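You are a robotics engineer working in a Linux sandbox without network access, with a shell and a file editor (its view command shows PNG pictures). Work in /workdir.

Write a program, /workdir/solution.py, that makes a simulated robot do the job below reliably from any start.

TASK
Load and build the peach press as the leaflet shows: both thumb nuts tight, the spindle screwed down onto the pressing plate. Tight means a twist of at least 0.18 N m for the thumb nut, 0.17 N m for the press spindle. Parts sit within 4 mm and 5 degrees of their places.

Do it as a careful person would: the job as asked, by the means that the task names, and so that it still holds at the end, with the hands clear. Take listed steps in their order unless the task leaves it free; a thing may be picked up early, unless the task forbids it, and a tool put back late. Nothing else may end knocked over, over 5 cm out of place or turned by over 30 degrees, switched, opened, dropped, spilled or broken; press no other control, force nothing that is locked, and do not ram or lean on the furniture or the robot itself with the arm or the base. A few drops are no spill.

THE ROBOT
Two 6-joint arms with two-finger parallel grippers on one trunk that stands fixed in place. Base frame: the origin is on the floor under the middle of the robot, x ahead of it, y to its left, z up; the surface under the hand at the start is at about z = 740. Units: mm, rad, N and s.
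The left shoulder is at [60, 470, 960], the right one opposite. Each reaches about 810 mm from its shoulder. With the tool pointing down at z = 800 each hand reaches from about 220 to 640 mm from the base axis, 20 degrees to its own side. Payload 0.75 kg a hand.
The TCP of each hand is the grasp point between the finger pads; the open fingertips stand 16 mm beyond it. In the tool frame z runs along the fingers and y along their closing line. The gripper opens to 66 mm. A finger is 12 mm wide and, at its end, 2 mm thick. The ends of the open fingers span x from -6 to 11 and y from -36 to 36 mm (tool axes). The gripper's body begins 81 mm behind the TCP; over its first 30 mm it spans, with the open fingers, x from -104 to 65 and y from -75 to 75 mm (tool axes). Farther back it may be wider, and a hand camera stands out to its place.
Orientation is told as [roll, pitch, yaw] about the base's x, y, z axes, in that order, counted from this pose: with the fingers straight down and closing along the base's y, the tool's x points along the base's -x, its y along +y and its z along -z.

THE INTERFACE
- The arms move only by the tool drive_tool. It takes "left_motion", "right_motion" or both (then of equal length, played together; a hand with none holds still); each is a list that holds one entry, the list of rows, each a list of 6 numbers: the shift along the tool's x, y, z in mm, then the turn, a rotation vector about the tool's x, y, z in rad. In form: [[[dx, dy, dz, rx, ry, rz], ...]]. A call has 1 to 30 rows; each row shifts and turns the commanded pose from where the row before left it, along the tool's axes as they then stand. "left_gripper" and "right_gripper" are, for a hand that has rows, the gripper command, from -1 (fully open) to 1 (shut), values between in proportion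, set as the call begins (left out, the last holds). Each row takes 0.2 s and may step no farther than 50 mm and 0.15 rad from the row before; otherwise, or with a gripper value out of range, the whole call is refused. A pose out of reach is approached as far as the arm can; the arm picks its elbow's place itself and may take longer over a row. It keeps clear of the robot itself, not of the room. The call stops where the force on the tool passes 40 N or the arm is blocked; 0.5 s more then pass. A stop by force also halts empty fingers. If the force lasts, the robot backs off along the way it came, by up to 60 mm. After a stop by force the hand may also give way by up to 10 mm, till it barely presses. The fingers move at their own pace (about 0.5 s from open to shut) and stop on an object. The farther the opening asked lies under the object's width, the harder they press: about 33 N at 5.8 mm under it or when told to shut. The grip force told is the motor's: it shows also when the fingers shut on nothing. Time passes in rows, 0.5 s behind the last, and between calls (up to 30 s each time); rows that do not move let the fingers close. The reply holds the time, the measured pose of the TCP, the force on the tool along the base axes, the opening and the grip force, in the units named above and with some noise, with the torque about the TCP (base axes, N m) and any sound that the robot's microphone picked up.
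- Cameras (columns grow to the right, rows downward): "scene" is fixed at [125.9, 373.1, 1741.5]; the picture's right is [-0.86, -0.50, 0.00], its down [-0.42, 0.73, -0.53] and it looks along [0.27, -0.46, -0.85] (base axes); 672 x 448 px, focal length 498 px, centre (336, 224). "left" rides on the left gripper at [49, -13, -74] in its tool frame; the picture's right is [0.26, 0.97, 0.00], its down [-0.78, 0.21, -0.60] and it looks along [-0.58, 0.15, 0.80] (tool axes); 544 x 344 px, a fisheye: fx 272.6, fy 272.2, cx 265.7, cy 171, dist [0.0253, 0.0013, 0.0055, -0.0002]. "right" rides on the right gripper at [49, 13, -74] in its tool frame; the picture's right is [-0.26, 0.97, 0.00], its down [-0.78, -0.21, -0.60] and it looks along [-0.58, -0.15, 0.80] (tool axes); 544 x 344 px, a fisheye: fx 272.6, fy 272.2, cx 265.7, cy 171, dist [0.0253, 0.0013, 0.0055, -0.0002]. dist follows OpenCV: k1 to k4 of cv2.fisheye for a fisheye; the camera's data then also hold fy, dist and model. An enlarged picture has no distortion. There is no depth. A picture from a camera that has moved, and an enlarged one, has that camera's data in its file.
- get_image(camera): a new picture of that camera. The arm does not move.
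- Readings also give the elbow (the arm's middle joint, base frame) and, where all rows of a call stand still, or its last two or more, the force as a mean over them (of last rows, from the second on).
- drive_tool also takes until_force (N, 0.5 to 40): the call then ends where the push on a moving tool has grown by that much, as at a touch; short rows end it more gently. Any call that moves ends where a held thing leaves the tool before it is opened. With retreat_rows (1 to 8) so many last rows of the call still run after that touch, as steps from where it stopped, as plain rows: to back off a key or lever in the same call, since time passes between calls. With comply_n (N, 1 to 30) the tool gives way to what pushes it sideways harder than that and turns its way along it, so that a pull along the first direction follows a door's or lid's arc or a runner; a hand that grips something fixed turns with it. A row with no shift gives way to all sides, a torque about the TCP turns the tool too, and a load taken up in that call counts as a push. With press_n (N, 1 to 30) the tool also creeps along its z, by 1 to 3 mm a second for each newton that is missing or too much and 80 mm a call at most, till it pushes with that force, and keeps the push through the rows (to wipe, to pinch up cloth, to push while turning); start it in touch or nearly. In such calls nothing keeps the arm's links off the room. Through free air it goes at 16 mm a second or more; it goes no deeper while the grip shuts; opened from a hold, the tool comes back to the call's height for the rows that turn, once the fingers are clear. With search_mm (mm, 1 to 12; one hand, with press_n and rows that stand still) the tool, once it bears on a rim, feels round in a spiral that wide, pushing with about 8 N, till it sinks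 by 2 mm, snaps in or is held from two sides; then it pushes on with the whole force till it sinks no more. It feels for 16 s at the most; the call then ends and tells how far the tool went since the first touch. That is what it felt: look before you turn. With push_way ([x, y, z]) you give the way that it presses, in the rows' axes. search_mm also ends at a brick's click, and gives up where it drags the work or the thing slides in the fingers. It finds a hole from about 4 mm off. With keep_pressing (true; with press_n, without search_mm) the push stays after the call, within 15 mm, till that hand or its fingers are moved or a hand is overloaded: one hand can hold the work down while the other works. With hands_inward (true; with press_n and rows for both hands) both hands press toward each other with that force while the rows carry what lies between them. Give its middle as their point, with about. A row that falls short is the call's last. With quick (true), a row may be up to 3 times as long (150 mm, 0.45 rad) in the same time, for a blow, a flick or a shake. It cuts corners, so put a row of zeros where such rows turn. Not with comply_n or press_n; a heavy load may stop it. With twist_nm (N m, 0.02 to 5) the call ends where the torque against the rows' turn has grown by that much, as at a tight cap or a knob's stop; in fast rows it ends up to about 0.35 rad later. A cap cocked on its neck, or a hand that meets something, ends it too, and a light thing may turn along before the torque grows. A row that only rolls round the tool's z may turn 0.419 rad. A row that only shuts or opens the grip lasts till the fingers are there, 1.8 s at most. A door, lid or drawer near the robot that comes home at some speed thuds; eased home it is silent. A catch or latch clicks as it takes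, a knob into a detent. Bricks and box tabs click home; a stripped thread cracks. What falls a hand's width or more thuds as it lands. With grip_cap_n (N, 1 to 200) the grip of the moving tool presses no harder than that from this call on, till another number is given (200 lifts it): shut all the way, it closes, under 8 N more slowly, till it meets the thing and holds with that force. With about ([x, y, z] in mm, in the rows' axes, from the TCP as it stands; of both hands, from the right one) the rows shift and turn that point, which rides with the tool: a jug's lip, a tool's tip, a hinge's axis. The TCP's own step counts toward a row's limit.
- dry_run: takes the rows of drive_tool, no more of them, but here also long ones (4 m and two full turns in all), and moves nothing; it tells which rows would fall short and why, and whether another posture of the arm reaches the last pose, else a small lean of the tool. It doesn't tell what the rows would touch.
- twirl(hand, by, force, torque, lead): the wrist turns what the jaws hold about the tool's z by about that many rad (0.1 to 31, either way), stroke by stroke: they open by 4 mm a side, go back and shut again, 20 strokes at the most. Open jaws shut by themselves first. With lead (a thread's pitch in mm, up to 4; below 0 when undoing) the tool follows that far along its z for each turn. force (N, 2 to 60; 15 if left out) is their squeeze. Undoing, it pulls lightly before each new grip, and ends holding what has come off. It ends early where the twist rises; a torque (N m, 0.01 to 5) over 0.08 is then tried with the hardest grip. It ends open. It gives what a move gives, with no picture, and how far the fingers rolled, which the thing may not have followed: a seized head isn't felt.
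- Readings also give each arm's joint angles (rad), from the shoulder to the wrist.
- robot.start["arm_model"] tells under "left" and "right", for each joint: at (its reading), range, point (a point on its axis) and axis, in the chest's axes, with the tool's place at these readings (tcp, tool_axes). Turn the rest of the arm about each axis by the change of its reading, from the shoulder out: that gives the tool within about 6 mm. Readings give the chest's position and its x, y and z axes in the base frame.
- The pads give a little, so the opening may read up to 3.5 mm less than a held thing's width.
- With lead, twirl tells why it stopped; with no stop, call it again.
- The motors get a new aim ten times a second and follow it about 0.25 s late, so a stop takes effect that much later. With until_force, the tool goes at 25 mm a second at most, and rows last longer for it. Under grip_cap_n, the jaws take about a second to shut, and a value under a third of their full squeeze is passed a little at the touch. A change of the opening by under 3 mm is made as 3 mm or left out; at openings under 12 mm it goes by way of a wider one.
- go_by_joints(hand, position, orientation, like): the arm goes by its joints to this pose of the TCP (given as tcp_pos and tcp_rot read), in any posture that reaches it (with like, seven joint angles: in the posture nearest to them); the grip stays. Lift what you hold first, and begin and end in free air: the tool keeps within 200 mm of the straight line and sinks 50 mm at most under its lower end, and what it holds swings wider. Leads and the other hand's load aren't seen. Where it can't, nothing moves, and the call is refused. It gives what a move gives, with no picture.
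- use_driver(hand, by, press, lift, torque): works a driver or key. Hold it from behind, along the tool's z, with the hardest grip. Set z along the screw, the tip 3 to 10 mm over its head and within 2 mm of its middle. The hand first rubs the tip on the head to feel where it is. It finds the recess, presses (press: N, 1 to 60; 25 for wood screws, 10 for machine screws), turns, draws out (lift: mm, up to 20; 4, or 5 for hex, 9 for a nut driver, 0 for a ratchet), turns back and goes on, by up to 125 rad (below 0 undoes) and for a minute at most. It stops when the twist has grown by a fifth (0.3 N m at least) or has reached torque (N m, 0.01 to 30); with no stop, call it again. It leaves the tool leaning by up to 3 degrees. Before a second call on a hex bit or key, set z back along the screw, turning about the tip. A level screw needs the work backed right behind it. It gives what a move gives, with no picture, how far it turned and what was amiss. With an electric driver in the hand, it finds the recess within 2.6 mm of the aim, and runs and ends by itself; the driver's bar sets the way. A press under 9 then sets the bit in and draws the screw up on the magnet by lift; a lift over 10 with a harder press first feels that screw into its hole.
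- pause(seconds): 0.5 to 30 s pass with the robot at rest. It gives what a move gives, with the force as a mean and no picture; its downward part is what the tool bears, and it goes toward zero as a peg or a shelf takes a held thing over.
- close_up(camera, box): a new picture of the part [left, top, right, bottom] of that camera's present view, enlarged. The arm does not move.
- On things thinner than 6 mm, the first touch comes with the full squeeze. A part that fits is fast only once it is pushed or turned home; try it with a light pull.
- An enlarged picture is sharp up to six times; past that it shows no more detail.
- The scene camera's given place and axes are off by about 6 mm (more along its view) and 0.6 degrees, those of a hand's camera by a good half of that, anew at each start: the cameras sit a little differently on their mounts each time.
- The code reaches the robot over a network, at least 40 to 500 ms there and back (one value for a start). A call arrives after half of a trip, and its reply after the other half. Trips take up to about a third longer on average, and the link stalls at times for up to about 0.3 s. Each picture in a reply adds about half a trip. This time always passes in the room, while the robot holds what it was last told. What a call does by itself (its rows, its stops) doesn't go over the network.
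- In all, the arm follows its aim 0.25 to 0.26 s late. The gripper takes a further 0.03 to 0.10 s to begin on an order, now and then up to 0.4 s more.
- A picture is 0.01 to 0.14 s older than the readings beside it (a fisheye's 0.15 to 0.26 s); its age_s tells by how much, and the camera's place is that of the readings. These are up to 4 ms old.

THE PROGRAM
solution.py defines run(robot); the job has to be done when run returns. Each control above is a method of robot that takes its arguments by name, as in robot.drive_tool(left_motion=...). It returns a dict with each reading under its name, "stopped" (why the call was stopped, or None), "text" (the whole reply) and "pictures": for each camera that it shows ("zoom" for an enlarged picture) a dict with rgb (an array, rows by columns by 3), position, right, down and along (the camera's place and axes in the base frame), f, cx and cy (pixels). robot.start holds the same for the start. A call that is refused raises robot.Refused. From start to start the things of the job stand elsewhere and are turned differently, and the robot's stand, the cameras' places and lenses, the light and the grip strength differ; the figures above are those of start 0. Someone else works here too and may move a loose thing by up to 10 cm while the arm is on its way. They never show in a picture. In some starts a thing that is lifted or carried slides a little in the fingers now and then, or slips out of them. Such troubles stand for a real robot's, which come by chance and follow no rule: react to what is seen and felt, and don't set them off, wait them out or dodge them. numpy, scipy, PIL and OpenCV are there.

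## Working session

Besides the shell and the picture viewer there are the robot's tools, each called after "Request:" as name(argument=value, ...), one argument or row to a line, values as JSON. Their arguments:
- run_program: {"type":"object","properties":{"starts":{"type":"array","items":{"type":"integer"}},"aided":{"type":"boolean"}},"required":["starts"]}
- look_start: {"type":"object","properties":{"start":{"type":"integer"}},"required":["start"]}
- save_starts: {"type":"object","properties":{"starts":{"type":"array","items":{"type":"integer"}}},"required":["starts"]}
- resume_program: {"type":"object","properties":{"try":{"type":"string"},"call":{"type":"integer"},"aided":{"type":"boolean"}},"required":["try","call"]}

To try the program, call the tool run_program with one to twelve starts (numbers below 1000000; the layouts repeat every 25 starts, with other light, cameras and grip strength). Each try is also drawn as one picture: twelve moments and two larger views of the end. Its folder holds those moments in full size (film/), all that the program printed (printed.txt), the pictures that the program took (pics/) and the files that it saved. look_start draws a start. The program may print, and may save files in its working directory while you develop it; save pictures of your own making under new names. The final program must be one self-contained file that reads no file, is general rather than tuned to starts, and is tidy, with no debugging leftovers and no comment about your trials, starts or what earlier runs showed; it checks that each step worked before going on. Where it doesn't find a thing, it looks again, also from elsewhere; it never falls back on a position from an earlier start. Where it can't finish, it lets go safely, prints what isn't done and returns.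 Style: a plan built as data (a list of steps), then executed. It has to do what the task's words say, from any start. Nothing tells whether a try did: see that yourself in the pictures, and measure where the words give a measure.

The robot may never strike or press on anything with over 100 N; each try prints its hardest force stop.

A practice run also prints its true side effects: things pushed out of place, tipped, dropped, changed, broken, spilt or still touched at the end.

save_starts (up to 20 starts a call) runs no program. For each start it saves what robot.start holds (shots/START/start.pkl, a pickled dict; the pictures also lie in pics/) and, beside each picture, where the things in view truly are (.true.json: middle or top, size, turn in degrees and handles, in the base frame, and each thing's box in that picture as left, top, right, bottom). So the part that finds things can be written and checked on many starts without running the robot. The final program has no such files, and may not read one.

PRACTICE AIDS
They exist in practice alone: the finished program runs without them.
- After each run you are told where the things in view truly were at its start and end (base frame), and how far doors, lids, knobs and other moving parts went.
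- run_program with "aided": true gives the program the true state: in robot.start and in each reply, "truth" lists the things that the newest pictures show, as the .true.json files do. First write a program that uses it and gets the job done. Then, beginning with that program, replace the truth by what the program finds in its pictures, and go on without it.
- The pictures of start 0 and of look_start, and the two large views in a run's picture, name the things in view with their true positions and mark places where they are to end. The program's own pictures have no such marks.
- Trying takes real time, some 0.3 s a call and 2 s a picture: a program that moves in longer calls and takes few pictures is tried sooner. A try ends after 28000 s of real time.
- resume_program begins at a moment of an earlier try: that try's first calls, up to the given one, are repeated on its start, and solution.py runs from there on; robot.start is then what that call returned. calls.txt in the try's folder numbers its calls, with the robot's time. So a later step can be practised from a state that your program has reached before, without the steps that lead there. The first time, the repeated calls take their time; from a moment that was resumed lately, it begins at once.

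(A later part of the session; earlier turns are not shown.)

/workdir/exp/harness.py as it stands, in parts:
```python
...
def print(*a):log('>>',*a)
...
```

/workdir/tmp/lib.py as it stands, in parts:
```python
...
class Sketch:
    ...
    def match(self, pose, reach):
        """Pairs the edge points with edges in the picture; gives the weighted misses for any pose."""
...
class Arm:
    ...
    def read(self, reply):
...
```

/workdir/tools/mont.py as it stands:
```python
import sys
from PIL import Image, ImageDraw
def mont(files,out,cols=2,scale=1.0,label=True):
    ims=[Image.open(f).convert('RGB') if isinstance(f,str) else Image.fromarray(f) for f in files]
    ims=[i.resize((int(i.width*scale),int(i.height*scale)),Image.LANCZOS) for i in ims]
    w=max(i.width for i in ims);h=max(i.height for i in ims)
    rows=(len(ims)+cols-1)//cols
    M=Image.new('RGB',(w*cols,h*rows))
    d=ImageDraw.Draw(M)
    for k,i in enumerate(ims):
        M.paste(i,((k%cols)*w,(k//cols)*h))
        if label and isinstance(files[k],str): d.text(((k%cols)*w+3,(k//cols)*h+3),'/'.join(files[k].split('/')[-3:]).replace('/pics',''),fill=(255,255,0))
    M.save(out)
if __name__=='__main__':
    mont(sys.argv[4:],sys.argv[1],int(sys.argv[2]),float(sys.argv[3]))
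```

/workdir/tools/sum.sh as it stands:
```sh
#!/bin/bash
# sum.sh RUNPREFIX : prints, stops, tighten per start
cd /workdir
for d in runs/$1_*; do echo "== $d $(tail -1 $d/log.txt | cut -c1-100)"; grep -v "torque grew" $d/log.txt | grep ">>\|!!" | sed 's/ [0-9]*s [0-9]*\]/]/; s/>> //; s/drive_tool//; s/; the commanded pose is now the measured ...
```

Request:
run_program(
  starts=[132,135,133,130,131,128],
)

```text
start 132: the program ran to its end; ended at 1634 s after 1220 calls; force stops 1, the hardest at 40 N; side effects: none; picture: runs/071_start132/film.png
truly, at the start (base frame, mm): press base middle [437.0, -96.0, 811.0], turned 173.0 degrees; juice pan middle [399.0, 158.0, 753.0], turned 126.0 degrees; drain plate middle [617.0, 167.0, 764.0], turned -68.0 degrees; press sleeve middle [420.0, 294.0, 773.0], turned 109.0 degrees; peach ring middle [460.0, -254.0, 752.0], turned -90.0 degrees; divider plate middle [586.0, 246.0, 762.0], turned -68.0 degrees; peach ring middle [461.0, -330.0, 752.0], turned -90.0 degrees; pressing plate middle [649.0, 88.0, 779.0], turned -68.0 degrees; cross bar middle [701.0, -293.0, 748.0], turned 83.0 degrees; thumb nut middle [347.0, -264.0, 748.0], turned 49.0 degrees; thumb nut middle [739.0, -421.0, 748.0], turned -82.0 degrees; press spindle middle [572.0, -459.0, 756.0], turned 95.0 degrees; fruit dish middle [461.0, -292.0, 744.0], turned -90.0 degrees; spindle rest middle [605.0, -344.0, 760.0], turned -82.0 degrees; plate board middle [617.0, 167.0, 750.0], turned -68.0 degrees
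truly, at the end (base frame, mm): press base middle [389.0, -79.0, 811.0], turned 177.0 degrees; juice pan middle [389.0, -80.0, 765.0], turned -166.0 degrees; drain plate middle [389.0, -80.0, 760.0], turned -115.0 degrees; press sleeve middle [389.0, -79.0, 789.0], turned -112.0 degrees; peach ring middle [389.0, -79.0, 793.0], turned -97.0 degrees; divider plate middle [388.0, -79.0, 782.0], turned -88.0 degrees; peach ring middle [388.0, -78.0, 772.0], turned -18.0 degrees; pressing plate middle [389.0, -80.0, 820.0], turned -111.0 degrees; cross bar middle [388.0, -79.0, 863.0], turned 177.0 degrees; thumb nut middle [467.0, -84.0, 879.0], turned -96.0 degrees; thumb nut middle [311.0, -75.0, 879.0], turned -141.0 degrees; press spindle middle [388.0, -79.0, 879.0], turned 109.0 degrees; fruit dish middle [461.0, -292.0, 744.0], turned -90.0 degrees; spindle rest middle [605.0, -344.0, 760.0], turned -81.0 degrees

start 135: the program ran to its end; ended at 2347 s after 1356 calls; force stops 6, the hardest at 59 N; side effects: none; picture: runs/071_start135/film.png
truly, at the start (base frame, mm): press base middle [329.0, -138.0, 811.0], turned -143.0 degrees; juice pan middle [280.0, 102.0, 753.0], turned 177.0 degrees; drain plate middle [502.0, 264.0, 764.0], turned -106.0 degrees; press sleeve middle [278.0, 243.0, 773.0], turned -175.0 degrees; peach ring middle [296.0, -369.0, 752.0], turned -88.0 degrees; divider plate middle [525.0, 346.0, 762.0], turned -106.0 degrees; peach ring middle [298.0, -445.0, 752.0], turned -88.0 degrees; pressing plate middle [478.0, 182.0, 779.0], turned -106.0 degrees; cross bar middle [606.0, -96.0, 748.0], turned 119.0 degrees; thumb nut middle [506.0, -306.0, 748.0], turned 48.0 degrees; thumb nut middle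 [414.0, -308.0, 748.0], turned 8.0 degrees; press spindle middle [605.0, -366.0, 758.0], turned 52.0 degrees; fruit dish middle [297.0, -407.0, 744.0], turned -88.0 degrees; plate board middle [502.0, 264.0, 750.0], turned -106.0 degrees
truly, at the end (base frame, mm): press base middle [329.0, -138.0, 811.0], turned -143.0 degrees; juice pan middle [330.0, -138.0, 765.0], turned -100.0 degrees; press sleeve middle [328.0, -137.0, 789.0], turned 26.0 degrees; peach ring middle [329.0, -135.0, 793.0], turned -52.0 degrees; pressing plate middle [328.0, -139.0, 820.0], turned -176.0 degrees; cross bar middle [328.0, -138.0, 863.0], turned -142.0 degrees; thumb nut middle [381.0, -202.0, 754.0], turned -19.0 degrees; thumb nut middle [414.0, -308.0, 748.0], turned 8.0 degrees; press spindle middle [605.0, -366.0, 758.0], turned 52.0 degrees; fruit dish middle [297.0, -407.0, 744.0], turned -88.0 degrees; plate board middle [502.0, 264.0, 750.0], turned -106.0 degrees; spindle rest middle [600.0, -315.0, 760.0], turned -79.0 degrees
FAILED 11 Trouble('the first thumb nut is nowhere to be seen')

start 133: the program ran to its end; ended at 1989 s after 1307 calls; force stops 0; side effects: none; picture: runs/071_start133/film.png
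truly, at the start (base frame, mm): press base middle [542.0, 21.0, 811.0], turned 72.0 degrees; juice pan middle [358.0, 231.0, 753.0], turned 175.0 degrees; drain plate middle [589.0, 329.0, 764.0], turned -94.0 degrees; press sleeve middle [480.0, 259.0, 773.0], turned -32.0 degrees; peach ring middle [342.0, -294.0, 752.0], turned -87.0 degrees; divider plate middle [595.0, 414.0, 762.0], turned -94.0 degrees; peach ring middle [346.0, -370.0, 752.0], turned -87.0 degrees; pressing plate middle [583.0, 245.0, 779.0], turned -94.0 degrees; cross bar middle [390.0, -34.0, 748.0], turned 103.0 degrees; thumb nut middle [339.0, -173.0, 748.0], turned 25.0 degrees; thumb nut middle [536.0, -410.0, 748.0], turned -137.0 degrees; press spindle middle [493.0, -172.0, 756.0], turned 165.0 degrees; fruit dish middle [344.0, -332.0, 744.0], turned -87.0 degrees; spindle rest middle [607.0, -310.0, 760.0], turned -90.0 degrees; plate board middle [589.0, 329.0, 750.0], turned -94.0 degrees
truly, at the end (base frame, mm): press base middle [401.0, -77.0, 811.0], turned 138.0 degrees; juice pan middle [400.0, -76.0, 765.0], turned -46.0 degrees; drain plate middle [400.0, -77.0, 760.0], turned -49.0 degrees; press sleeve middle [401.0, -78.0, 789.0], turned 7.0 degrees; peach ring middle [400.0, -79.0, 772.0], turned -23.0 degrees; peach ring middle [400.0, -79.0, 793.0], turned -132.0 degrees; pressing plate middle [400.0, -78.0, 820.0], turned -49.0 degrees; cross bar middle [401.0, -78.0, 863.0], turned 138.0 degrees; thumb nut middle [459.0, -129.0, 879.0], turned 165.0 degrees; thumb nut middle [342.0, -25.0, 879.0], turned -88.0 degrees; press spindle middle [401.0, -78.0, 879.0], turned -135.0 degrees; fruit dish middle [344.0, -332.0, 744.0], turned -87.0 degrees; spindle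 rest middle [607.0, -310.0, 760.0], turned -90.0 degrees; plate board middle [589.0, 329.0, 750.0], turned -94.0 degrees

start 130: the program ran to its end; ended at 1433 s after 1075 calls; force stops 0; side effects: none; picture: runs/071_start130/film.png
truly, at the start (base frame, mm): press base middle [355.0, -33.0, 811.0], turned 40.0 degrees; juice pan middle [307.0, 171.0, 753.0], turned -99.0 degrees; drain plate middle [503.0, 281.0, 764.0], turned -99.0 degrees; press sleeve middle [326.0, 341.0, 773.0], turned -24.0 degrees; peach ring middle [318.0, -326.0, 752.0], turned -125.0 degrees; divider plate middle [516.0, 365.0, 762.0], turned -99.0 degrees; peach ring middle [275.0, -389.0, 752.0], turned -125.0 degrees; pressing plate middle [489.0, 197.0, 779.0], turned -99.0 degrees; cross bar middle [420.0, -260.0, 748.0], turned -96.0 degrees; thumb nut middle [418.0, -408.0, 748.0], turned 101.0 degrees; thumb nut middle [561.0, -22.0, 748.0], turned 170.0 degrees; press spindle middle [657.0, -333.0, 756.0], turned 176.0 degrees; spindle rest middle [507.0, -310.0, 760.0], turned -90.0 degrees; fruit dish middle [296.0, -358.0, 744.0], turned -125.0 degrees
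truly, at the end (base frame, mm): press base middle [314.0, -71.0, 811.0], turned 37.0 degrees; juice pan middle [313.0, -71.0, 765.0], turned -46.0 degrees; drain plate middle [314.0, -71.0, 760.0], turned 48.0 degrees; press sleeve middle [313.0, -71.0, 789.0], turned 38.0 degrees; peach ring middle [314.0, -71.0, 793.0], turned -88.0 degrees; peach ring middle [313.0, -72.0, 772.0], turned -86.0 degrees; pressing plate middle [313.0, -71.0, 820.0], turned -123.0 degrees; cross bar middle [313.0, -71.0, 863.0], turned -143.0 degrees; thumb nut middle [376.0, -24.0, 879.0], turned 124.0 degrees; thumb nut middle [251.0, -118.0, 879.0], turned 19.0 degrees; press spindle middle [313.0, -71.0, 879.0], turned -51.0 degrees; fruit dish middle [296.0, -358.0, 744.0], turned -125.0 degrees; spindle rest middle [507.0, -310.0, 760.0], turned -90.0 degrees; plate board middle [503.0, 281.0, 750.0], turned -99.0 degrees

start 131: the program ran to its end; ended at 1625 s after 1122 calls; force stops 1, the hardest at 40 N; side effects: none; picture: runs/071_start131/film.png
truly, at the start (base frame, mm): press base middle [511.0, 11.0, 811.0], turned 83.0 degrees; juice pan middle [417.0, 200.0, 753.0], turned -80.0 degrees; drain plate middle [574.0, 281.0, 764.0], turned -107.0 degrees; press sleeve middle [421.0, 443.0, 773.0], turned 161.0 degrees; peach ring middle [314.0, -225.0, 752.0], turned -84.0 degrees; divider plate middle [599.0, 362.0, 762.0], turned -107.0 degrees; peach ring middle [322.0, -300.0, 752.0], turned -84.0 degrees; pressing plate middle [548.0, 200.0, 779.0], turned -107.0 degrees; cross bar middle [501.0, -279.0, 752.0], turned 124.0 degrees; thumb nut middle [740.0, -402.0, 748.0], turned 16.0 degrees; thumb nut middle [446.0, -476.0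, 748.0], turned 153.0 degrees; press spindle middle [358.0, -404.0, 756.0], turned 178.0 degrees; fruit dish middle [318.0, -263.0, 744.0], turned -84.0 degrees; spindle rest middle [563.0, -351.0, 760.0], turned -92.0 degrees; plate board middle [574.0, 281.0, 750.0], turned -107.0 degrees; leaflet middle [742.0, -88.0, 873.0], turned -94.0 degrees
truly, at the end (base frame, mm): press base middle [314.0, -50.0, 811.0], turned 94.0 degrees; juice pan middle [313.0, -50.0, 765.0], turned 97.0 degrees; drain plate middle [313.0, -50.0, 760.0], turned 67.0 degrees; press sleeve middle [313.0, -49.0, 789.0], turned -144.0 degrees; peach ring middle [314.0, -52.0, 772.0], turned -170.0 degrees; peach ring middle [315.0, -52.0, 793.0], turned -49.0 degrees; pressing plate middle [313.0, -50.0, 820.0], turned -120.0 degrees; cross bar middle [314.0, -50.0, 863.0], turned -86.0 degrees; thumb nut middle [319.0, -128.0, 879.0], turned -175.0 degrees; thumb nut middle [309.0, 28.0, 879.0], turned 88.0 degrees; press spindle middle [314.0, -50.0, 879.0], turned -8.0 degrees; spindle rest middle [563.0, -351.0, 760.0], turned -92.0 degrees; fruit dish middle [318.0, -263.0, 744.0], turned -84.0 degrees; plate board middle [574.0, 281.0, 750.0], turned -107.0 degrees

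start 128: the program ran to its end; ended at 1418 s after 1011 calls; force stops 0; side effects: none; picture: runs/071_start128/film.png
truly, at the start (base frame, mm): press base middle [375.0, -105.0, 811.0], turned -73.0 degrees; juice pan middle [346.0, 136.0, 753.0], turned -53.0 degrees; drain plate middle [541.0, 258.0, 764.0], turned -106.0 degrees; press sleeve middle [328.0, 330.0, 773.0], turned 61.0 degrees; peach ring middle [260.0, -309.0, 752.0], turned -57.0 degrees; divider plate middle [565.0, 339.0, 762.0], turned -106.0 degrees; peach ring middle [302.0, -373.0, 752.0], turned -57.0 degrees; pressing plate middle [517.0, 176.0, 779.0], turned -106.0 degrees; cross bar middle [584.0, -100.0, 748.0], turned -83.0 degrees; thumb nut middle [669.0, -239.0, 748.0], turned -50.0 degrees; thumb nut middle [238.0, -39.0, 748.0], turned 82.0 degrees; press spindle middle [449.0, -285.0, 756.0], turned 102.0 degrees; fruit dish middle [281.0, -341.0, 744.0], turned -57.0 degrees; plate board middle [541.0, 258.0, 750.0], turned -106.0 degrees; spindle rest middle [507.0, -360.0, 760.0], turned -90.0 degrees; leaflet middle [740.0, 46.0, 873.0], turned -93.0 degrees
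truly, at the end (base frame, mm): press base middle [349.0, -53.0, 811.0], turned -67.0 degrees; juice pan middle [349.0, -54.0, 765.0], turned -56.0 degrees; drain plate middle [349.0, -53.0, 760.0], turned 125.0 degrees; press sleeve middle [349.0, -53.0, 789.0], turned -165.0 degrees; peach ring middle [350.0, -53.0, 772.0], turned -20.0 degrees; peach ring middle [350.0, -55.0, 793.0], turned 39.0 degrees; pressing plate middle [350.0, -54.0, 820.0], turned -51.0 degrees; cross bar middle [349.0, -53.0, 863.0], turned -67.0 degrees; thumb nut middle [379.0, -125.0, 879.0], turned -160.0 degrees; thumb nut middle [318.0, 19.0, 879.0], turned 152.0 degrees; press spindle middle [349.0, -53.0, 879.0], turned 9.0 degrees; spindle rest middle [507.0, -360.0, 760.0], turned -90.0 degrees; fruit dish middle [281.0, -341.0, 744.0], turned -57.0 degrees; plate board middle [541.0, 258.0, 750.0], turned -106.0 degrees
```

```bash
cd /workdir; tools/sum.sh 071 150
```

```text
== runs/071_start128 [1011 1418s 2349] == end
[685] first nut: tight at 0.37 N m [844] second nut: tight at 0.36 N m [1008] press spindle: tight at 0.33 N m 
== runs/071_start130 [1075 1433s 2362] == end
[98] !!  ['stopped in row 12 (right hand): the held thing left the tool'] [768] first nut: tight at 0.35 N m [915] second nut: tight at 0.37 N m [1072] press spindle: tight at 0.33 N m 
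== runs/071_start131 [1122 1625s 2590] == end
[150] !!  ['stops so far: 1, the hardest at 40 N', 'stopped in row 19 (left hand): the force on the tool passed its limit at 40 N (the readings are fr [206] juice pan: looking for it again [809] first nut: tight at 0.36 N m [967] second nut: tight at 0.35 N m [1119] press spindle: tight at 0.34 N m 
== runs/071_start132 [1220 1634s 2515] == end
[412] second peach ring: it does not sit well, taking it up again [651] !!  ['stops so far: 1, the hardest at 40 N', 'stopped in row 4 (right hand): the force on the tool passed its limit at 40 N (the readings are fr [651] The right arm was stopped on its way. [738] first nut: looking for it again [900] first nut: tight at 0.36 N m [1071] second nut: tight at 0.34 N m [1217] press spindle: tight at 0.35 N m 
== runs/071_start133 [1307 1989s 2909] == end
[220] !!  ['stops so far: 1', 'stopped in row 17 (left hand): the arm was blocked'] [981] first nut: tight at 0.37 N m [1155] second nut: tight at 0.36 N m [1304] press spindle: tight at 0.33 N m 
== runs/071_start135 
[96] juice pan: looking for it again [544] !!  ['stops so far: 1, the hardest at 40 N', 'stopped in row 4 (left hand): the force on the tool passed its limit at 40 N (the readings are fro [544] The left arm was stopped on its way. [547] !!  ['stops so far: 2, the hardest at 40 N', 'stopped in row 3 (left hand): the force on the tool passed its limit at 40 N (the readings are fro [547] The left arm was stopped on its way. [550] !!  ['stops so far: 3, the hardest at 40 N', 'stopped in row 8 (left hand): the force on the tool passed its limit at 40 N (the readings are fro [550] The left arm was stopped on its way. [550] cross bar: the left arm has no clear way [552] !!  ['stops so far: 4, the hardest at 40 N', 'stopped in row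 4 (left hand): the force on the tool passed its limit at 40 N (the readings are fro [552] The left arm was stopped on its way. [555] !!  ['stops so far: 5, the hardest at 40 N', 'stopped in row 10 (left hand): the force on the tool passed its limit at 40 N (the readings are fr [555] The left arm was stopped on its way. [575] cross bar: looking for it again [598] !!  ['stops so far: 5, the hardest at 40 N', 'stopped in row 5 (left hand): the held thing left the tool'] [598] cross bar: the cross bar slipped out of the fingers [600] cross bar: looking for it again [723] !!  ['heard: thud', 'stops so far: 5, the hardest at 40 N', 'stopped in row 9 (right hand): the held thing left the tool'] [723] first nut: the first nut slipped out of the fingers [725] first nut: looking for it again [757] !!  ['stops so far: 6, the hardest at 59 N', 'stopped in row 4 (right hand): the force on the tool passed its limit at 59 N (the readings are fr [777] first nut: looking for it again [805] first nut: looking for it again [916] first nut: the first nut is nowhere to be seen [918] first nut: looking for it again [941] first nut: looking for it again [965] first nut: looking for it again [990] first nut: looking for it again [1094] first nut: the first nut is nowhere to be seen [1096] first nut: looking for it again [1116] first nut: looking for it again [1137] first nut: looking for it again [1245] first nut: the first nut is nowhere to be seen [1247] first nut: looking for it again 
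```

```bash
cd /workdir && for s in 131 132 135; do echo == $s; grep -B1 -A1 STOP runs/071_start$s/trace.txt | grep -v "roll<stroke\|roll<tighten" | cut -c1-170 | grep -B1 -A1 STOP; done
```

```text
== 131
149 257 l grip<pull<careful 1 [427.2, 59.3, 794.8] [1.02, 0.68, 1.81, -1.83, 0.53, 2.33] F [-2, 0, 0] o 15.5 
150 262 l follow<straight<pull 26 [432.2, -12.8, 776.0] [1.12, 0.92, 1.35, -1.28, 0.71, 1.86] F [6, -14, -1] o 11.1 STOP
151 266 l follow<straight<pull 20 [352.0, -118.6, 777.4] [1.31, 1.11, 0.92, -1.03, 0.87, 1.6] F [0, 25, -2] o 10.3 
== 132
650 819 r settle<pick<set_aside 1 [699.8, -302.5, 789.3] [0.18, 1.16, 0.6, 0.3, 1.06, 1.81] F [-12, -2, -2] o 30.1 
651 820 r follow<travel<hover 26 [696.9, -309.3, 789.2] [0.17, 1.15, 0.61, 0.29, 1.07, 1.71] F [-16, -3, 0] o 29.8 STOP
652 821 r take_aim<travel<hover J [697.4, -308.2, 789.2] [0.17, 1.15, 0.61, 0.29, 1.07, 1.72] F [-4, -1, -2] o 29.8 
== 135
543 817 l settle<pick<set_aside 1 [566.6, -5.9, 795.2] [0.69, 1.14, 0.68, 0.34, 0.78, 2.66] F [8, -6, -2] o 29.4 
544 819 l follow<travel<hover 28 [564.1, -5.7, 792.5] [0.69, 1.14, 0.69, 0.34, 0.78, 2.65] F [7, -6, -2] o 29.4 STOP
545 820 l take_aim<travel<hover J [564.6, -5.6, 794.1] [0.69, 1.14, 0.68, 0.34, 0.78, 2.65] F [4, -3, -2] o 29.4 
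546 822 l follow<travel<hover 8 [558.7, -1.3, 825.7] [0.69, 1.12, 0.6, 0.3, 0.96, 2.72] F [14, -12, -14] o 29.4 
547 824 l follow<travel<hover 30 [556.7, -1.6, 823.5] [0.69, 1.12, 0.6, 0.3, 0.96, 2.7] F [-13, 11, -1] o 29.4 STOP
548 825 l take_aim<travel<hover J [557.0, -2.0, 823.1] [0.69, 1.12, 0.6, 0.3, 0.96, 2.7] F [10, -8, -1] o 29.4 
549 827 l follow<travel<hover 10 [554.1, -1.4, 902.6] [0.69, 1.07, 0.42, 0.28, 1.18, 2.76] F [-15, 12, -3] o 29.4 
550 830 l follow<travel<hover 30 [529.4, 1.9, 875.2] [0.69, 1.1, 0.44, 0.33, 1.27, 2.58] F [-15, 12, -3] o 29.4 STOP
551 831 l take_aim<travel<hover J [529.4, 2.0, 875.5] [0.69, 1.1, 0.43, 0.33, 1.27, 2.58] F [-9, 7, -4] o 29.4 
552 832 l follow<travel<hover 30 [526.0, 3.4, 862.6] [0.69, 1.11, 0.45, 0.32, 1.27, 2.56] F [-13, 10, -2] o 29.4 STOP
553 833 l take_aim<travel<hover J [526.1, 2.0, 865.5] [0.69, 1.12, 0.44, 0.33, 1.28, 2.55] F [8, -7, -1] o 29.4 
554 834 l follow<travel<hover 2 [524.1, 3.6, 870.5] [0.69, 1.11, 0.44, 0.33, 1.29, 2.55] F [-13, 10, -4] o 29.4 
555 837 l follow<travel<hover 30 [519.7, 4.5, 900.2] [0.7, 1.06, 0.42, 0.31, 1.34, 2.47] F [-14, 10, -4] o 29.4 STOP
556 838 l take_aim<travel<hover J [519.4, 4.9, 891.7] [0.7, 1.08, 0.42, 0.31, 1.34, 2.47] F [16, -14, -3] o 29.4 
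--
597 912 l settle<pick<set_aside 1 [307.1, 161.9, 778.5] [0.88, 0.58, 1.73, 0.03, 1.03, -0.08] F [-2, 3, -4] o 29.4 
598 914 l follow<travel<hover 13 [317.3, 101.8, 796.6] [0.91, 0.64, 1.54, 0.13, 1.09, 0.3] F [3, -3, 1] o 0.0 STOP
599 916 l grip<free<careful 1 [316.7, 102.7, 796.6] [0.91, 0.64, 1.54, 0.13, 1.09, 0.3] F [-1, 1, -1] o 66.0 
--
722 1087 r settle<pick<try_seat 1 [507.1, -301.3, 784.0] [0.38, 0.66, 1.55, -0.04, 0.9, 0.1] F [-6, -2, -2] o 28.3 
723 1090 r follow<travel<hover 12 [430.6, -120.9, 911.4] [0.77, 0.54, 1.29, -0.04, 1.24, -0.01] F [0, -1, 0] o 0.0 STOP
724 1091 l grip<free<careful 1 [387.1, 463.1, 1092.7] [-0.03, -0.16, 1.64, 0.09, 1.58, 0.04] F [0, -1, 1] o 66.0 
--
756 1147 r settle<rake<uncover 4 [362.7, -221.6, 777.9] [0.55, 0.38, 2.32, 1.78, 0.28, -2.32] F [-1, -2, 23] o 0.0 
757 1148 r follow<straight<rake 5 [364.3, -216.8, 777.5] [0.55, 0.39, 2.32, 1.89, 0.31, -2.42] F [-2, -1, 8] o 0.3 STOP
758 1152 r follow<straight<rake 16 [321.0, -282.9, 753.4] [0.39, 0.39, 2.53, 2.05, 0.42, -2.78] F [6, 10, 8] o 0.0 
```

```bash
cd /workdir && awk '/^\[7[2-9][0-9] |^\[8[0-3][0-9] /' runs/071_start135/log.txt | cut -c1-150 | head -70; python tools/mont.py tmp/m1.png 4 0.6 $(ls runs/071_start135/ov*jpg | awk -F'ov' '{n=$2+0; if(n>=720 && n<930) print}' | head -12) runs/071_start135/film/*1[01]*.png; ls runs/071_start135/film
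```

```text
[720 1084s 1179]   grip right 28.3 33.1 tilt 0 q [0.37, 0.7, 1.56, -0.04, 0.84, 0.1]
[723 1090s 1185] !! drive_tool ['heard: thud', 'stops so far: 5, the hardest at 40 N', 'stopped in row 9 (right hand): the held thing left the tool; t
[723 1090s 1185] >> first thumb nut: the first thumb nut slipped out of the fingers
[725 1092s 1186] >> first thumb nut: looking for it again
[730 1098s 1191]   find_caught NUT e0.01 p0.00 s1.00 moved [ 1.2  2.1 -0.2] [-0.1 -5.4 -0. ] 
[730 1098s 1191]   find_caught NUT e0.02 p0.00 s1.00 moved [ 1.3  2.9 -0.6] [-1.1 -1.   0. ] 
[730 1098s 1191]   find_caught NUT e0.03 p0.00 s1.00 moved [3.9 2.4 0.6] [-1.1 -0.8  0. ] 
[730 1098s 1192]   find_caught NUT e0.03 p0.00 s1.00 moved [6.2 2.2 2.4] [-1.  -0.2  0. ] 
[737 1108s 1201]   examine NUT e0.18 p0.76 s1.00 moved [ 0.1  2.1 -1.7] [-4.2  2.8 -1.2] 
[737 1108s 1201]   examine NUT e0.15 p0.50 s1.00 moved [-5.7 -2.  -4.3] [ 1.1  6.3 -1.4] 
[737 1108s 1201]   examine NUT e0.20 p1.00 s1.00 moved [ 1.5 -3.5  0.4] [-5.  -4.2 -0. ] 
[737 1108s 1202]   examine NUT e0.16 p1.00 s1.00 moved [-1.4  7.5 -2.3] [18.3  3.4  0.5] 
[737 1108s 1202]   examine NUT e0.27 p1.00 s0.98 moved [-2.3  0.8 -1.3] [-0.2  3.5  0. ] 
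[737 1108s 1202]   examine NUT e0.44 p0.82 s1.00 moved [ 2.3 -4.1 -0. ] [0.8 7.1 0. ] 
[737 1108s 1202]   examine NUT e0.22 p0.89 s1.00 moved [-0.8 -3.7  0.7] [-2.9  7.9 -0.2] 
[737 1108s 1202]   examine NUT e0.09 p0.91 s1.00 moved [5.7 5.1 0.7] [ 5.6  4.7 -3. ] 
[737 1108s 1203]   examine NUT e0.35 p0.99 s1.00 moved [-0.  -1.3 -1.4] [ 7.6  2.5 -1.3] 
[744 1123s 1218]   examine NUT e0.15 p0.58 s1.00 moved [ 0.3  0.5 -0.9] [-5.6  1.8 -0.3] 
[744 1123s 1218]   examine NUT e0.14 p0.54 s1.00 moved [-2.7 -5.3 -3.4] [ 1.8 -0.4 -0.2] 
[744 1123s 1219]   examine NUT e0.19 p0.93 s1.00 moved [ 2.2 -1.2  0. ] [ 1.  -3.8 -0. ] 
[744 1123s 1219]   examine NUT e0.22 p0.88 s1.00 moved [ 4.3 -1.8 -1.6] [  0.1 -15.6   0.3] 
[744 1123s 1219]   examine NUT e0.31 p1.00 s0.97 moved [ 2.  -1.6 -0.2] [-0.5 -4.4 -0. ] 
[744 1123s 1219]   examine NUT e0.43 p0.88 s1.00 moved [ 2.5 -1.8  0.1] [2.3 5.2 0. ] 
[744 1123s 1220]   examine NUT e0.17 p0.86 s1.00 moved [ 0.6 -1.6  2.2] [5.6 1.3 2.4] 
[744 1123s 1220]   examine NUT e0.18 p0.83 s1.00 moved [ 0.1  3.2 -1.5] [ 2.  16.6 -0. ] 
[744 1123s 1220]   examine NUT e0.45 p1.00 s1.00 moved [ 1.4 -4.9 -2.7] [ 6.9  3.4 -1.7] 
[748 1133s 1229]   recheck NUT e0.73 p0.00 s1.00 moved [-0.4  7.   1.4] [-6.7 -3.4  0.2] 
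[748 1133s 1229]   recheck NUT e0.74 p0.00 s1.00 moved [-0.5  7.1  1.5] [-6.8 -3.2 -0.2] 
[749 1136s 1231]   grip right 0.0 24.7 tilt 34 q [0.51, 0.25, 2.41, 1.62, 0.29, -2.19]
[757 1148s 1244] !! drive_tool ['stops so far: 6, the hardest at 59 N', 'stopped in row 4 (right hand): the force on the tool passed its limit at 59 N
[765 1164s 1254]   find_caught NUT e0.00 p0.00 s1.00 moved [-0.2  0.1 -0.2] [0.  0.3 0. ] 
[765 1164s 1255]   find_caught NUT e0.00 p0.00 s1.00 moved [-0.2  0.1 -0.3] [ 0.1  0.4 -0. ] 
[765 1164s 1255]   find_caught NUT e0.00 p0.00 s1.00 moved [ 0.1  0.1 -0.3] [ 0. -0.  0.] 
[765 1164s 1255]   find_caught NUT e0.00 p0.00 s1.00 moved [-0.1 -0.1  0.2] [ 0. -0. -0.] 
[772 1173s 1264]   examine NUT e0.15 p0.65 s1.00 moved [-0.6  0.4 -1. ] [-12.3   9.9  -2.7] 
[772 1173s 1265]   examine NUT e0.17 p0.88 s1.00 moved [-2.7 -4.7 -3.1] [1.3 1.  0. ] 
[772 1173s 1265]   examine NUT e0.23 p1.00 s1.00 moved [-2.7  0.3  1.3] [-4.1  8.9  0. ] 
[772 1173s 1265]   examine NUT e0.25 p0.80 s1.00 moved [ 3.9 -3.2  1.2] [ -8.1 -12.7  -0.1] 
[772 1173s 1266]   examine NUT e0.55 p0.88 s0.94 moved [ 1.3 -1.  -2.8] [ 2.3 -6.3 -0. ] 
[772 1173s 1266]   examine NUT e0.41 p0.88 s1.00 moved [ 0.9 -2.1 -0.6] [ 0.3  2.8 -0.3] 
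[772 1173s 1266]   examine NUT e0.12 p0.93 s1.00 moved [-1.1 -0.8  2.2] [-2.8  6.8  1.8] 
[772 1173s 1267]   examine NUT e0.29 p0.96 s1.00 moved [ 1.9 -0.5 -7. ] [ 3.4 16.4 -1.3] 
[772 1173s 1267]   examine NUT e0.36 p0.98 s1.00 moved [ 0.2  0.2 -3. ] [8.6 2.2 2. ] 
[777 1207s 1311]   recheck NUT e0.14 p0.85 s0.96 moved [-1.9 -0.9 -5.6] [-0.3  9.3 -0.3] 
[777 1207s 1312]   recheck NUT e0.17 p0.74 s1.00 moved [ 1.1 -2.8 -3.5] [-8.2 -0.9 -0. ] 
[777 1207s 1312] >> first thumb nut: looking for it again
[781 1216s 1319]   find_caught NUT e0.55 p0.86 s0.95 moved [ 1.7 -2.1 -0.1] [-3.8  0.  -0. ] 
[781 1216s 1319]   find_caught NUT e0.40 p1.00 s0.86 moved [2.9 1.6 3.5] [-5.4  5.6  0. ] 
[781 1216s 1319]   find_caught NUT e0.33 p1.00 s0.88 moved [7.2 1.2 5.1] [-5.4  4.9  0.1] 
[781 1216s 1320]   find_caught NUT e0.34 p0.75 s0.89 moved [8.3 2.5 4.3] [-5.4  4.8 -0. ] 
[787 1226s 1329]   examine NUT e0.21 p0.84 s1.00 moved [ 0.7 -1.6 -0.4] [-19.4   1.4  -0.3] 
[787 1226s 1330]   examine NUT e0.18 p0.88 s1.00 moved [-2.7 -4.5 -2.1] [ 3.2 -2.  -0. ] 
[787 1226s 1330]   examine NUT e0.22 p0.88 s1.00 moved [-0.4  0.4  0.7] [-6.4 -7.2  0. ] 
[787 1226s 1330]   examine NUT e0.16 p0.94 s1.00 moved [-3.2 -2.4  2.7] [-2.3  2.  -0.1] 
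[787 1226s 1331]   examine NUT e0.32 p0.98 s0.94 moved [ 1.7 -1.5 -0.5] [-0.5 -1.6  0. ] 
[787 1226s 1331]   examine NUT e0.35 p1.00 s1.00 moved [-1.6 -2.2  1.2] [-8.1  2.9  0. ] 
[787 1226s 1331]   examine NUT e0.18 p0.78 s1.00 moved [-2.7 -2.4 -1.2] [1.5 8.7 0.1] 
[787 1226s 1332]   examine NUT e0.22 p0.48 s1.00 moved [ 3.8 -0.6 -2.6] [ 2.7  7.5 -0. ] 
[787 1226s 1332]   examine NUT e0.44 p0.88 s1.00 moved [-0.5  1.7 -0.5] [ 0.5  3.3 -0.1] 
[793 1238s 1343]   examine NUT e0.17 p0.87 s1.00 moved [ 0.7  3.7 -0.3] [-2.7  2.2 -0.2] 
[793 1238s 1344]   examine NUT e0.17 p0.83 s1.00 moved [-2.7 -4.2 -0.3] [ 5.4 -8.6  0. ] 
[793 1238s 1344]   examine NUT e0.13 p1.00 s1.00 moved [-0.5 -1.2 -1.4] [ 2.8 -0.1 -1.5] 
[793 1238s 1344]   examine NUT e0.25 p0.90 s1.00 moved [ 0.9 -3.7  1.8] [-2.4 -3.1 -0.4] 
[793 1238s 1345]   examine NUT e0.35 p0.88 s0.98 moved [ 1.8 -1.2 -0. ] [-0.8 -1.4 -0. ] 
[793 1238s 1345]   examine NUT e0.40 p0.89 s1.00 moved [-0.8  2.8 -1. ] [-0.7  3.9 -0. ] 
[793 1238s 1345]   examine NUT e0.23 p0.88 s1.00 moved [-3.2  2.5  1.5] [4.6 9.8 0. ] 
[793 1238s 1346]   examine NUT e0.16 p0.88 s1.00 moved [ 4.3  0.4 -0.9] [3.1 9.8 0.9] 
[793 1238s 1346]   examine NUT e0.36 p0.95 s1.00 moved [ 0.7 -0.6 -2.9] [ 8.7  1.4 -0.4] 
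[797 1250s 1358]   examine NUT e0.38 p1.00 s1.00 moved [ 1.2 -0.8 -2.8] [-1.  -0.1  2. ] 
[797 1250s 1359]   examine NUT e0.36 p1.00 s1.00 moved [-1.2  7.4 -1.9] [-0.3  0.3  2.4] 
00_0s.png
01_56s.png
02_111s.png
03_230s.png
04_357s.png
05_545s.png
06_790s.png
07_972s.png
08_1203s.png
09_1600s.png
10_1980s.png
11_2347s.png
```

View /workdir/tmp/m1.png

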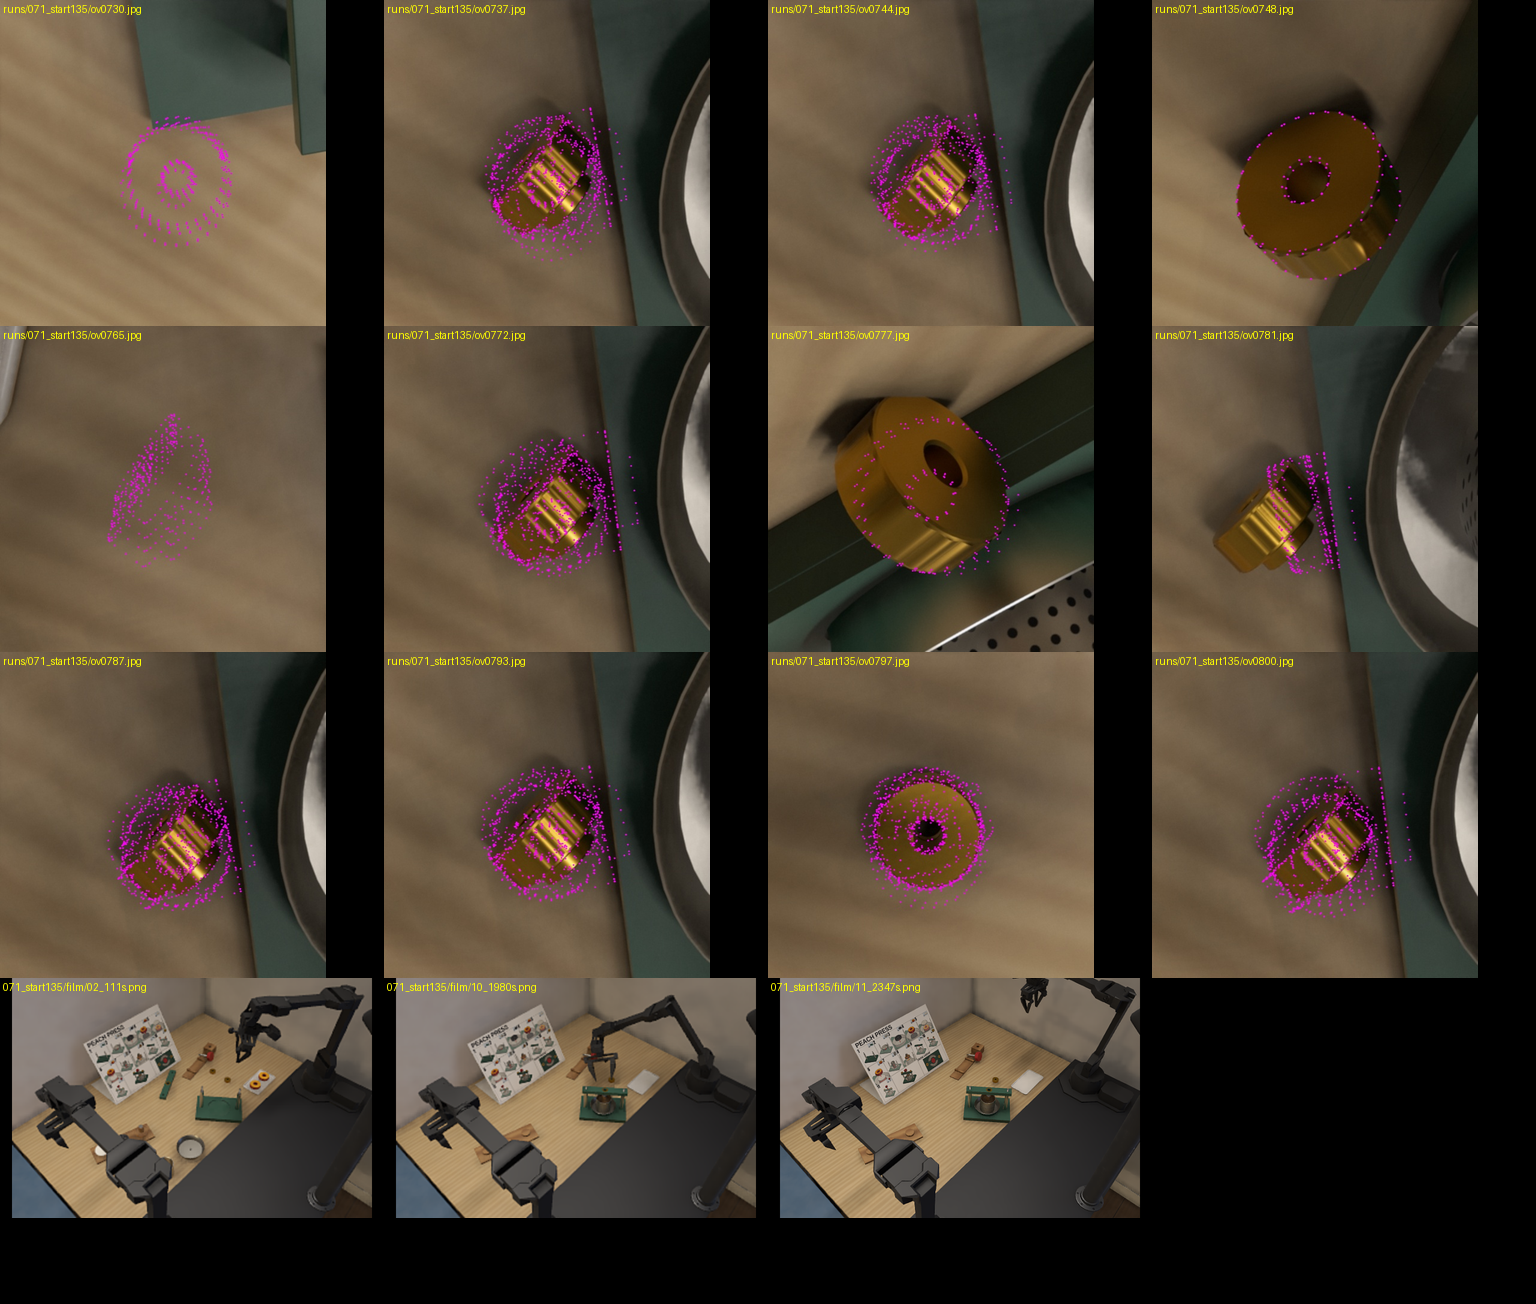

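```bash
cd /workdir && cat > tmp/t88.py <<'E'
import glob,re,numpy as np
stops=[];ok=[]
for f in sorted(glob.glob('/workdir/runs/0[3-7]*/trace.txt')):
    log=open(f.replace('trace','log')).read();force={int(m) for m in re.findall(r'\[(\d+) [^\]]*\] !!.*passed its limit',log)};blocked={int(m) for m in re.findall(r'\[(\d+) [^\]]*\] !!.*was blocked',log)}
    prev={}
    for l in open(f):
        m=re.match(r'(\d+) (\d+) (\w) (\S+) (\w+) (\[.*?\]) (\[.*?\]) F (\[.*?\]) o (\S+)',l)
        if not m:continue
        n,s,who=int(m[1]),m[3],m[4];p,q,F=eval(m[6]),eval(m[7]),eval(m[8])
        if s in prev:
            if n in force or n in blocked:stops.append((f.split('/')[-2],n,'F' if n in force else 'B',who,m[5],round(p[2]),prev[s][2],q[2],q[4],F,m[9]))
            elif 'travel' in who and 'follow' in who:ok.append((prev[s][2],q[2],int(m[5])))
        prev[s]=q
for s in stops:print(*s)
ok=np.array(ok)
for a,b in((0,.3),(.3,.4),(.4,.5),(.5,.6),(.6,.7),(.7,.8),(.8,.9),(.9,1)):print(a,b,'leaving',((ok[:,0]>a)&(ok[:,0]<=b)&(ok[:,1]>ok[:,0]+.2)).sum(),'arriving',((ok[:,1]>a)&(ok[:,1]<=b)).sum())
E
python tmp/t88.py; sed -n 60,147p src/a_geometry.py
```

```text
045_start10 29 F follow<travel<park 4 1120 0.82 0.48 2.1 [3, -3, 1] 66.0
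046_start10 451 F follow<travel<hover 24 792 0.8 0.8 0.76 [-8, 8, -2] 29.4
046_start10 454 F follow<travel<hover 24 870 0.71 0.74 0.96 [-12, 10, -4] 29.4
046_start4 98 B follow<straight<pull 18 793 0.89 1.53 0.6 [-6, 3, -1] 15.7
046_start7 464 F follow<travel<hover 21 793 0.64 0.66 1.09 [-13, -4, -2] 29.9
046_start8 213 B follow<straight<pull 30 789 1.17 1.54 0.56 [-4, -2, -1] 15.7
047_start12 424 F settle<grasp<pick 4 764 2.61 2.61 0.51 [-7, -1, 13] 44.8
047_start12 446 F settle<grasp<pick 4 764 2.62 2.62 0.5 [-6, 1, 12] 44.8
051_start11 207 F follow<straight<pull 4 795 1.28 1.21 1.4 [6, 12, 0] 15.9
051_start8 207 B follow<straight<pull 30 791 1.18 1.54 0.56 [-1, -4, -1] 15.7
056_start58 206 B follow<straight<pull 30 791 1.16 1.56 0.52 [-3, -3, 1] 12.7
056_start60 560 F follow<travel<hover 28 789 0.7 0.7 0.82 [7, -6, -2] 29.6
056_start60 562 B follow<travel<hover 9 796 0.7 0.67 0.94 [5, -5, -2] 29.6
056_start60 565 F follow<travel<hover 30 870 0.4 0.45 1.35 [2, -1, -3] 29.6
056_start60 567 F follow<travel<hover 30 849 0.44 0.51 1.35 [-10, 7, -2] 29.6
060_start58 249 B follow<straight<pull 30 789 1.17 1.58 0.55 [-7, -1, 0] 15.6
060_start82 584 F follow<travel<hover 19 776 0.64 0.66 1.06 [-13, -2, -1] 29.8
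061_start107 550 F follow<travel<hover 30 824 0.76 0.77 0.98 [10, 0, -2] 29.6
061_start79 99 B follow<straight<pull 19 794 0.9 1.54 0.59 [-6, 5, 0] 15.5
063_start110 482 F follow<travel<hover 19 776 0.8 0.82 0.57 [-11, 9, 0] 29.8
063_start110 484 B follow<travel<hover 10 773 0.82 0.83 0.67 [9, -7, -1] 29.6
064_start75 93 F follow<straight<pull 16 790 2.22 2.18 0.7 [3, 9, 0] 15.6
071_start131 150 F follow<straight<pull 26 776 1.81 1.35 0.71 [6, -14, -1] 11.1
071_start132 651 F follow<travel<hover 26 789 0.6 0.61 1.07 [-16, -3, 0] 29.8
071_start133 220 B follow<straight<pull 30 789 1.17 1.53 0.58 [-6, -1, 0] 15.6
071_start135 544 F follow<travel<hover 28 792 0.68 0.69 0.78 [7, -6, -2] 29.4
071_start135 547 F follow<travel<hover 30 824 0.6 0.6 0.96 [-13, 11, -1] 29.4
071_start135 550 F follow<travel<hover 30 875 0.42 0.44 1.27 [-15, 12, -3] 29.4
071_start135 552 F follow<travel<hover 30 863 0.43 0.45 1.27 [-13, 10, -2] 29.4
071_start135 555 F follow<travel<hover 30 900 0.44 0.42 1.34 [-14, 10, -4] 29.4
071_start135 757 F follow<straight<rake 5 778 2.32 2.32 0.31 [-2, -1, 8] 0.3
0 0.3 leaving 2 arriving 2
0.3 0.4 leaving 30 arriving 38
0.4 0.5 leaving 86 arriving 111
0.5 0.6 leaving 119 arriving 199
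0.6 0.7 leaving 173 arriving 285
0.7 0.8 leaving 165 arriving 341
0.8 0.9 leaving 394 arriving 905
0.9 1 leaving 269 arriving 642

def step_of(pose):
    return np.concatenate([pose[..., :3, 3], Rotation.from_matrix(pose[..., :3, :3]).as_rotvec()], -1)


def invert(pose):
    return np.linalg.inv(pose)


def carry(pose, points):
    """Points (n, 3) given in a frame, expressed in the frame's parent."""
    return points @ np.swapaxes(pose[..., :3, :3], -1, -2) + pose[..., None, :3, 3]


def length(vectors):
    return np.linalg.norm(vectors, axis=-1)


def unit(vectors):
    return vectors / np.maximum(length(vectors), 1e-9)[..., None]


def heading(vector):
    return np.arctan2(vector[..., 1], vector[..., 0])


def wrap(angle, period=2 * np.pi):
    return (angle + period / 2) % period - period / 2


def lean(pose):
    """The angle between a frame's z and the vertical."""
    return np.arccos(np.clip(pose[..., 2, 2], -1, 1))


def grid(*axes):
    """Every combination of the values, one flat array for each axis."""
    return [values.ravel() for values in np.meshgrid(*axes, indexing='ij')]


def between(start, end, count):
    """Poses on the straight way from start (left out) to end."""
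    steps = np.linspace(0, 1, count + 1)[1:, None] * step_of(invert(start) @ end)
    return start @ pose_of(steps)


DOWN = turn('y', np.pi)


def pointing(azimuth, tilt, spin=0.0):
    """Fingers tilted out of the vertical toward an azimuth, then rolled about themselves."""
    return turn('z', azimuth) @ turn('y', -tilt) @ DOWN @ turn('z', spin)


# ---------------------------------------------------------------- kinematics

SHOULDERS = {'left': np.array([60.0, 470.0, 960.0]), 'right': np.array([60.0, -470.0, 960.0])}
ELBOW_OFFSET, UPPER_ARM, FOREARM, HAND = 60.0, 300.0, 300.0, 199.75
# The ranges in use keep off the joints' stops, the stretched elbow and the straight wrist.
JOINT_LOW = np.array([-2.0, -1.2, 0.45, -2.9, 0.28, -2.95])
JOINT_HIGH = np.array([2.0, 1.19, 2.9, 2.9, 2.12, 2.95])


def arm_frames(root, joints):
    """The poses of upper arm, forearm and tool, for an arm whose shoulder has the pose `root`."""
    q = np.moveaxis(joints, -1, 0)
    upper = root @ turn('z', q[0]) @ turn('y', q[1]) @ shift(z=UPPER_ARM)
    fore = upper @ shift(ELBOW_OFFSET) @ turn('y', q[2]) @ shift(z=FOREARM)
    return upper, fore, fore @ turn('z', q[3]) @ turn('y', q[4]) @ turn('z', q[5]) @ shift(z=HAND)


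def arm_joints(root, tool):
    """The joint angles for a tool pose, elbow up; the arm is stretched toward what is too far."""
    tool = invert(root) @ tool
    wrist = tool[..., :3, 3] - HAND * tool[..., :3, 2]
    upper, crank = np.hypot(ELBOW_OFFSET, UPPER_ARM), np.arctan2(ELBOW_OFFSET, UPPER_ARM)
    bend = np.arccos(np.clip((length(wrist) ** 2 - upper ** 2 - FOREARM ** 2) / (2 * upper * FOREARM), -1, 1))
    slope = (np.arctan2(length(wrist[..., :2]), wrist[..., 2])
             - np.arctan2(FOREARM * np.sin(bend), upper + FOREARM * np.cos(bend)))
    rest = np.swapaxes(turn('z', heading(wrist)) @ turn('y', slope + bend), -1, -2) @ tool
    return np.stack([heading(wrist), slope - crank, bend + crank, heading(rest[..., :3, 2]), lean(rest),
                     np.arctan2(rest[..., 2, 1], -rest[..., 2, 0])], -1)


def joint_margin(joints):
    """How far the nearest joint is from the end of its range; below zero it is beyond."""
    return np.minimum(joints - JOINT_LOW, JOINT_HIGH - joints).min(-1)
```

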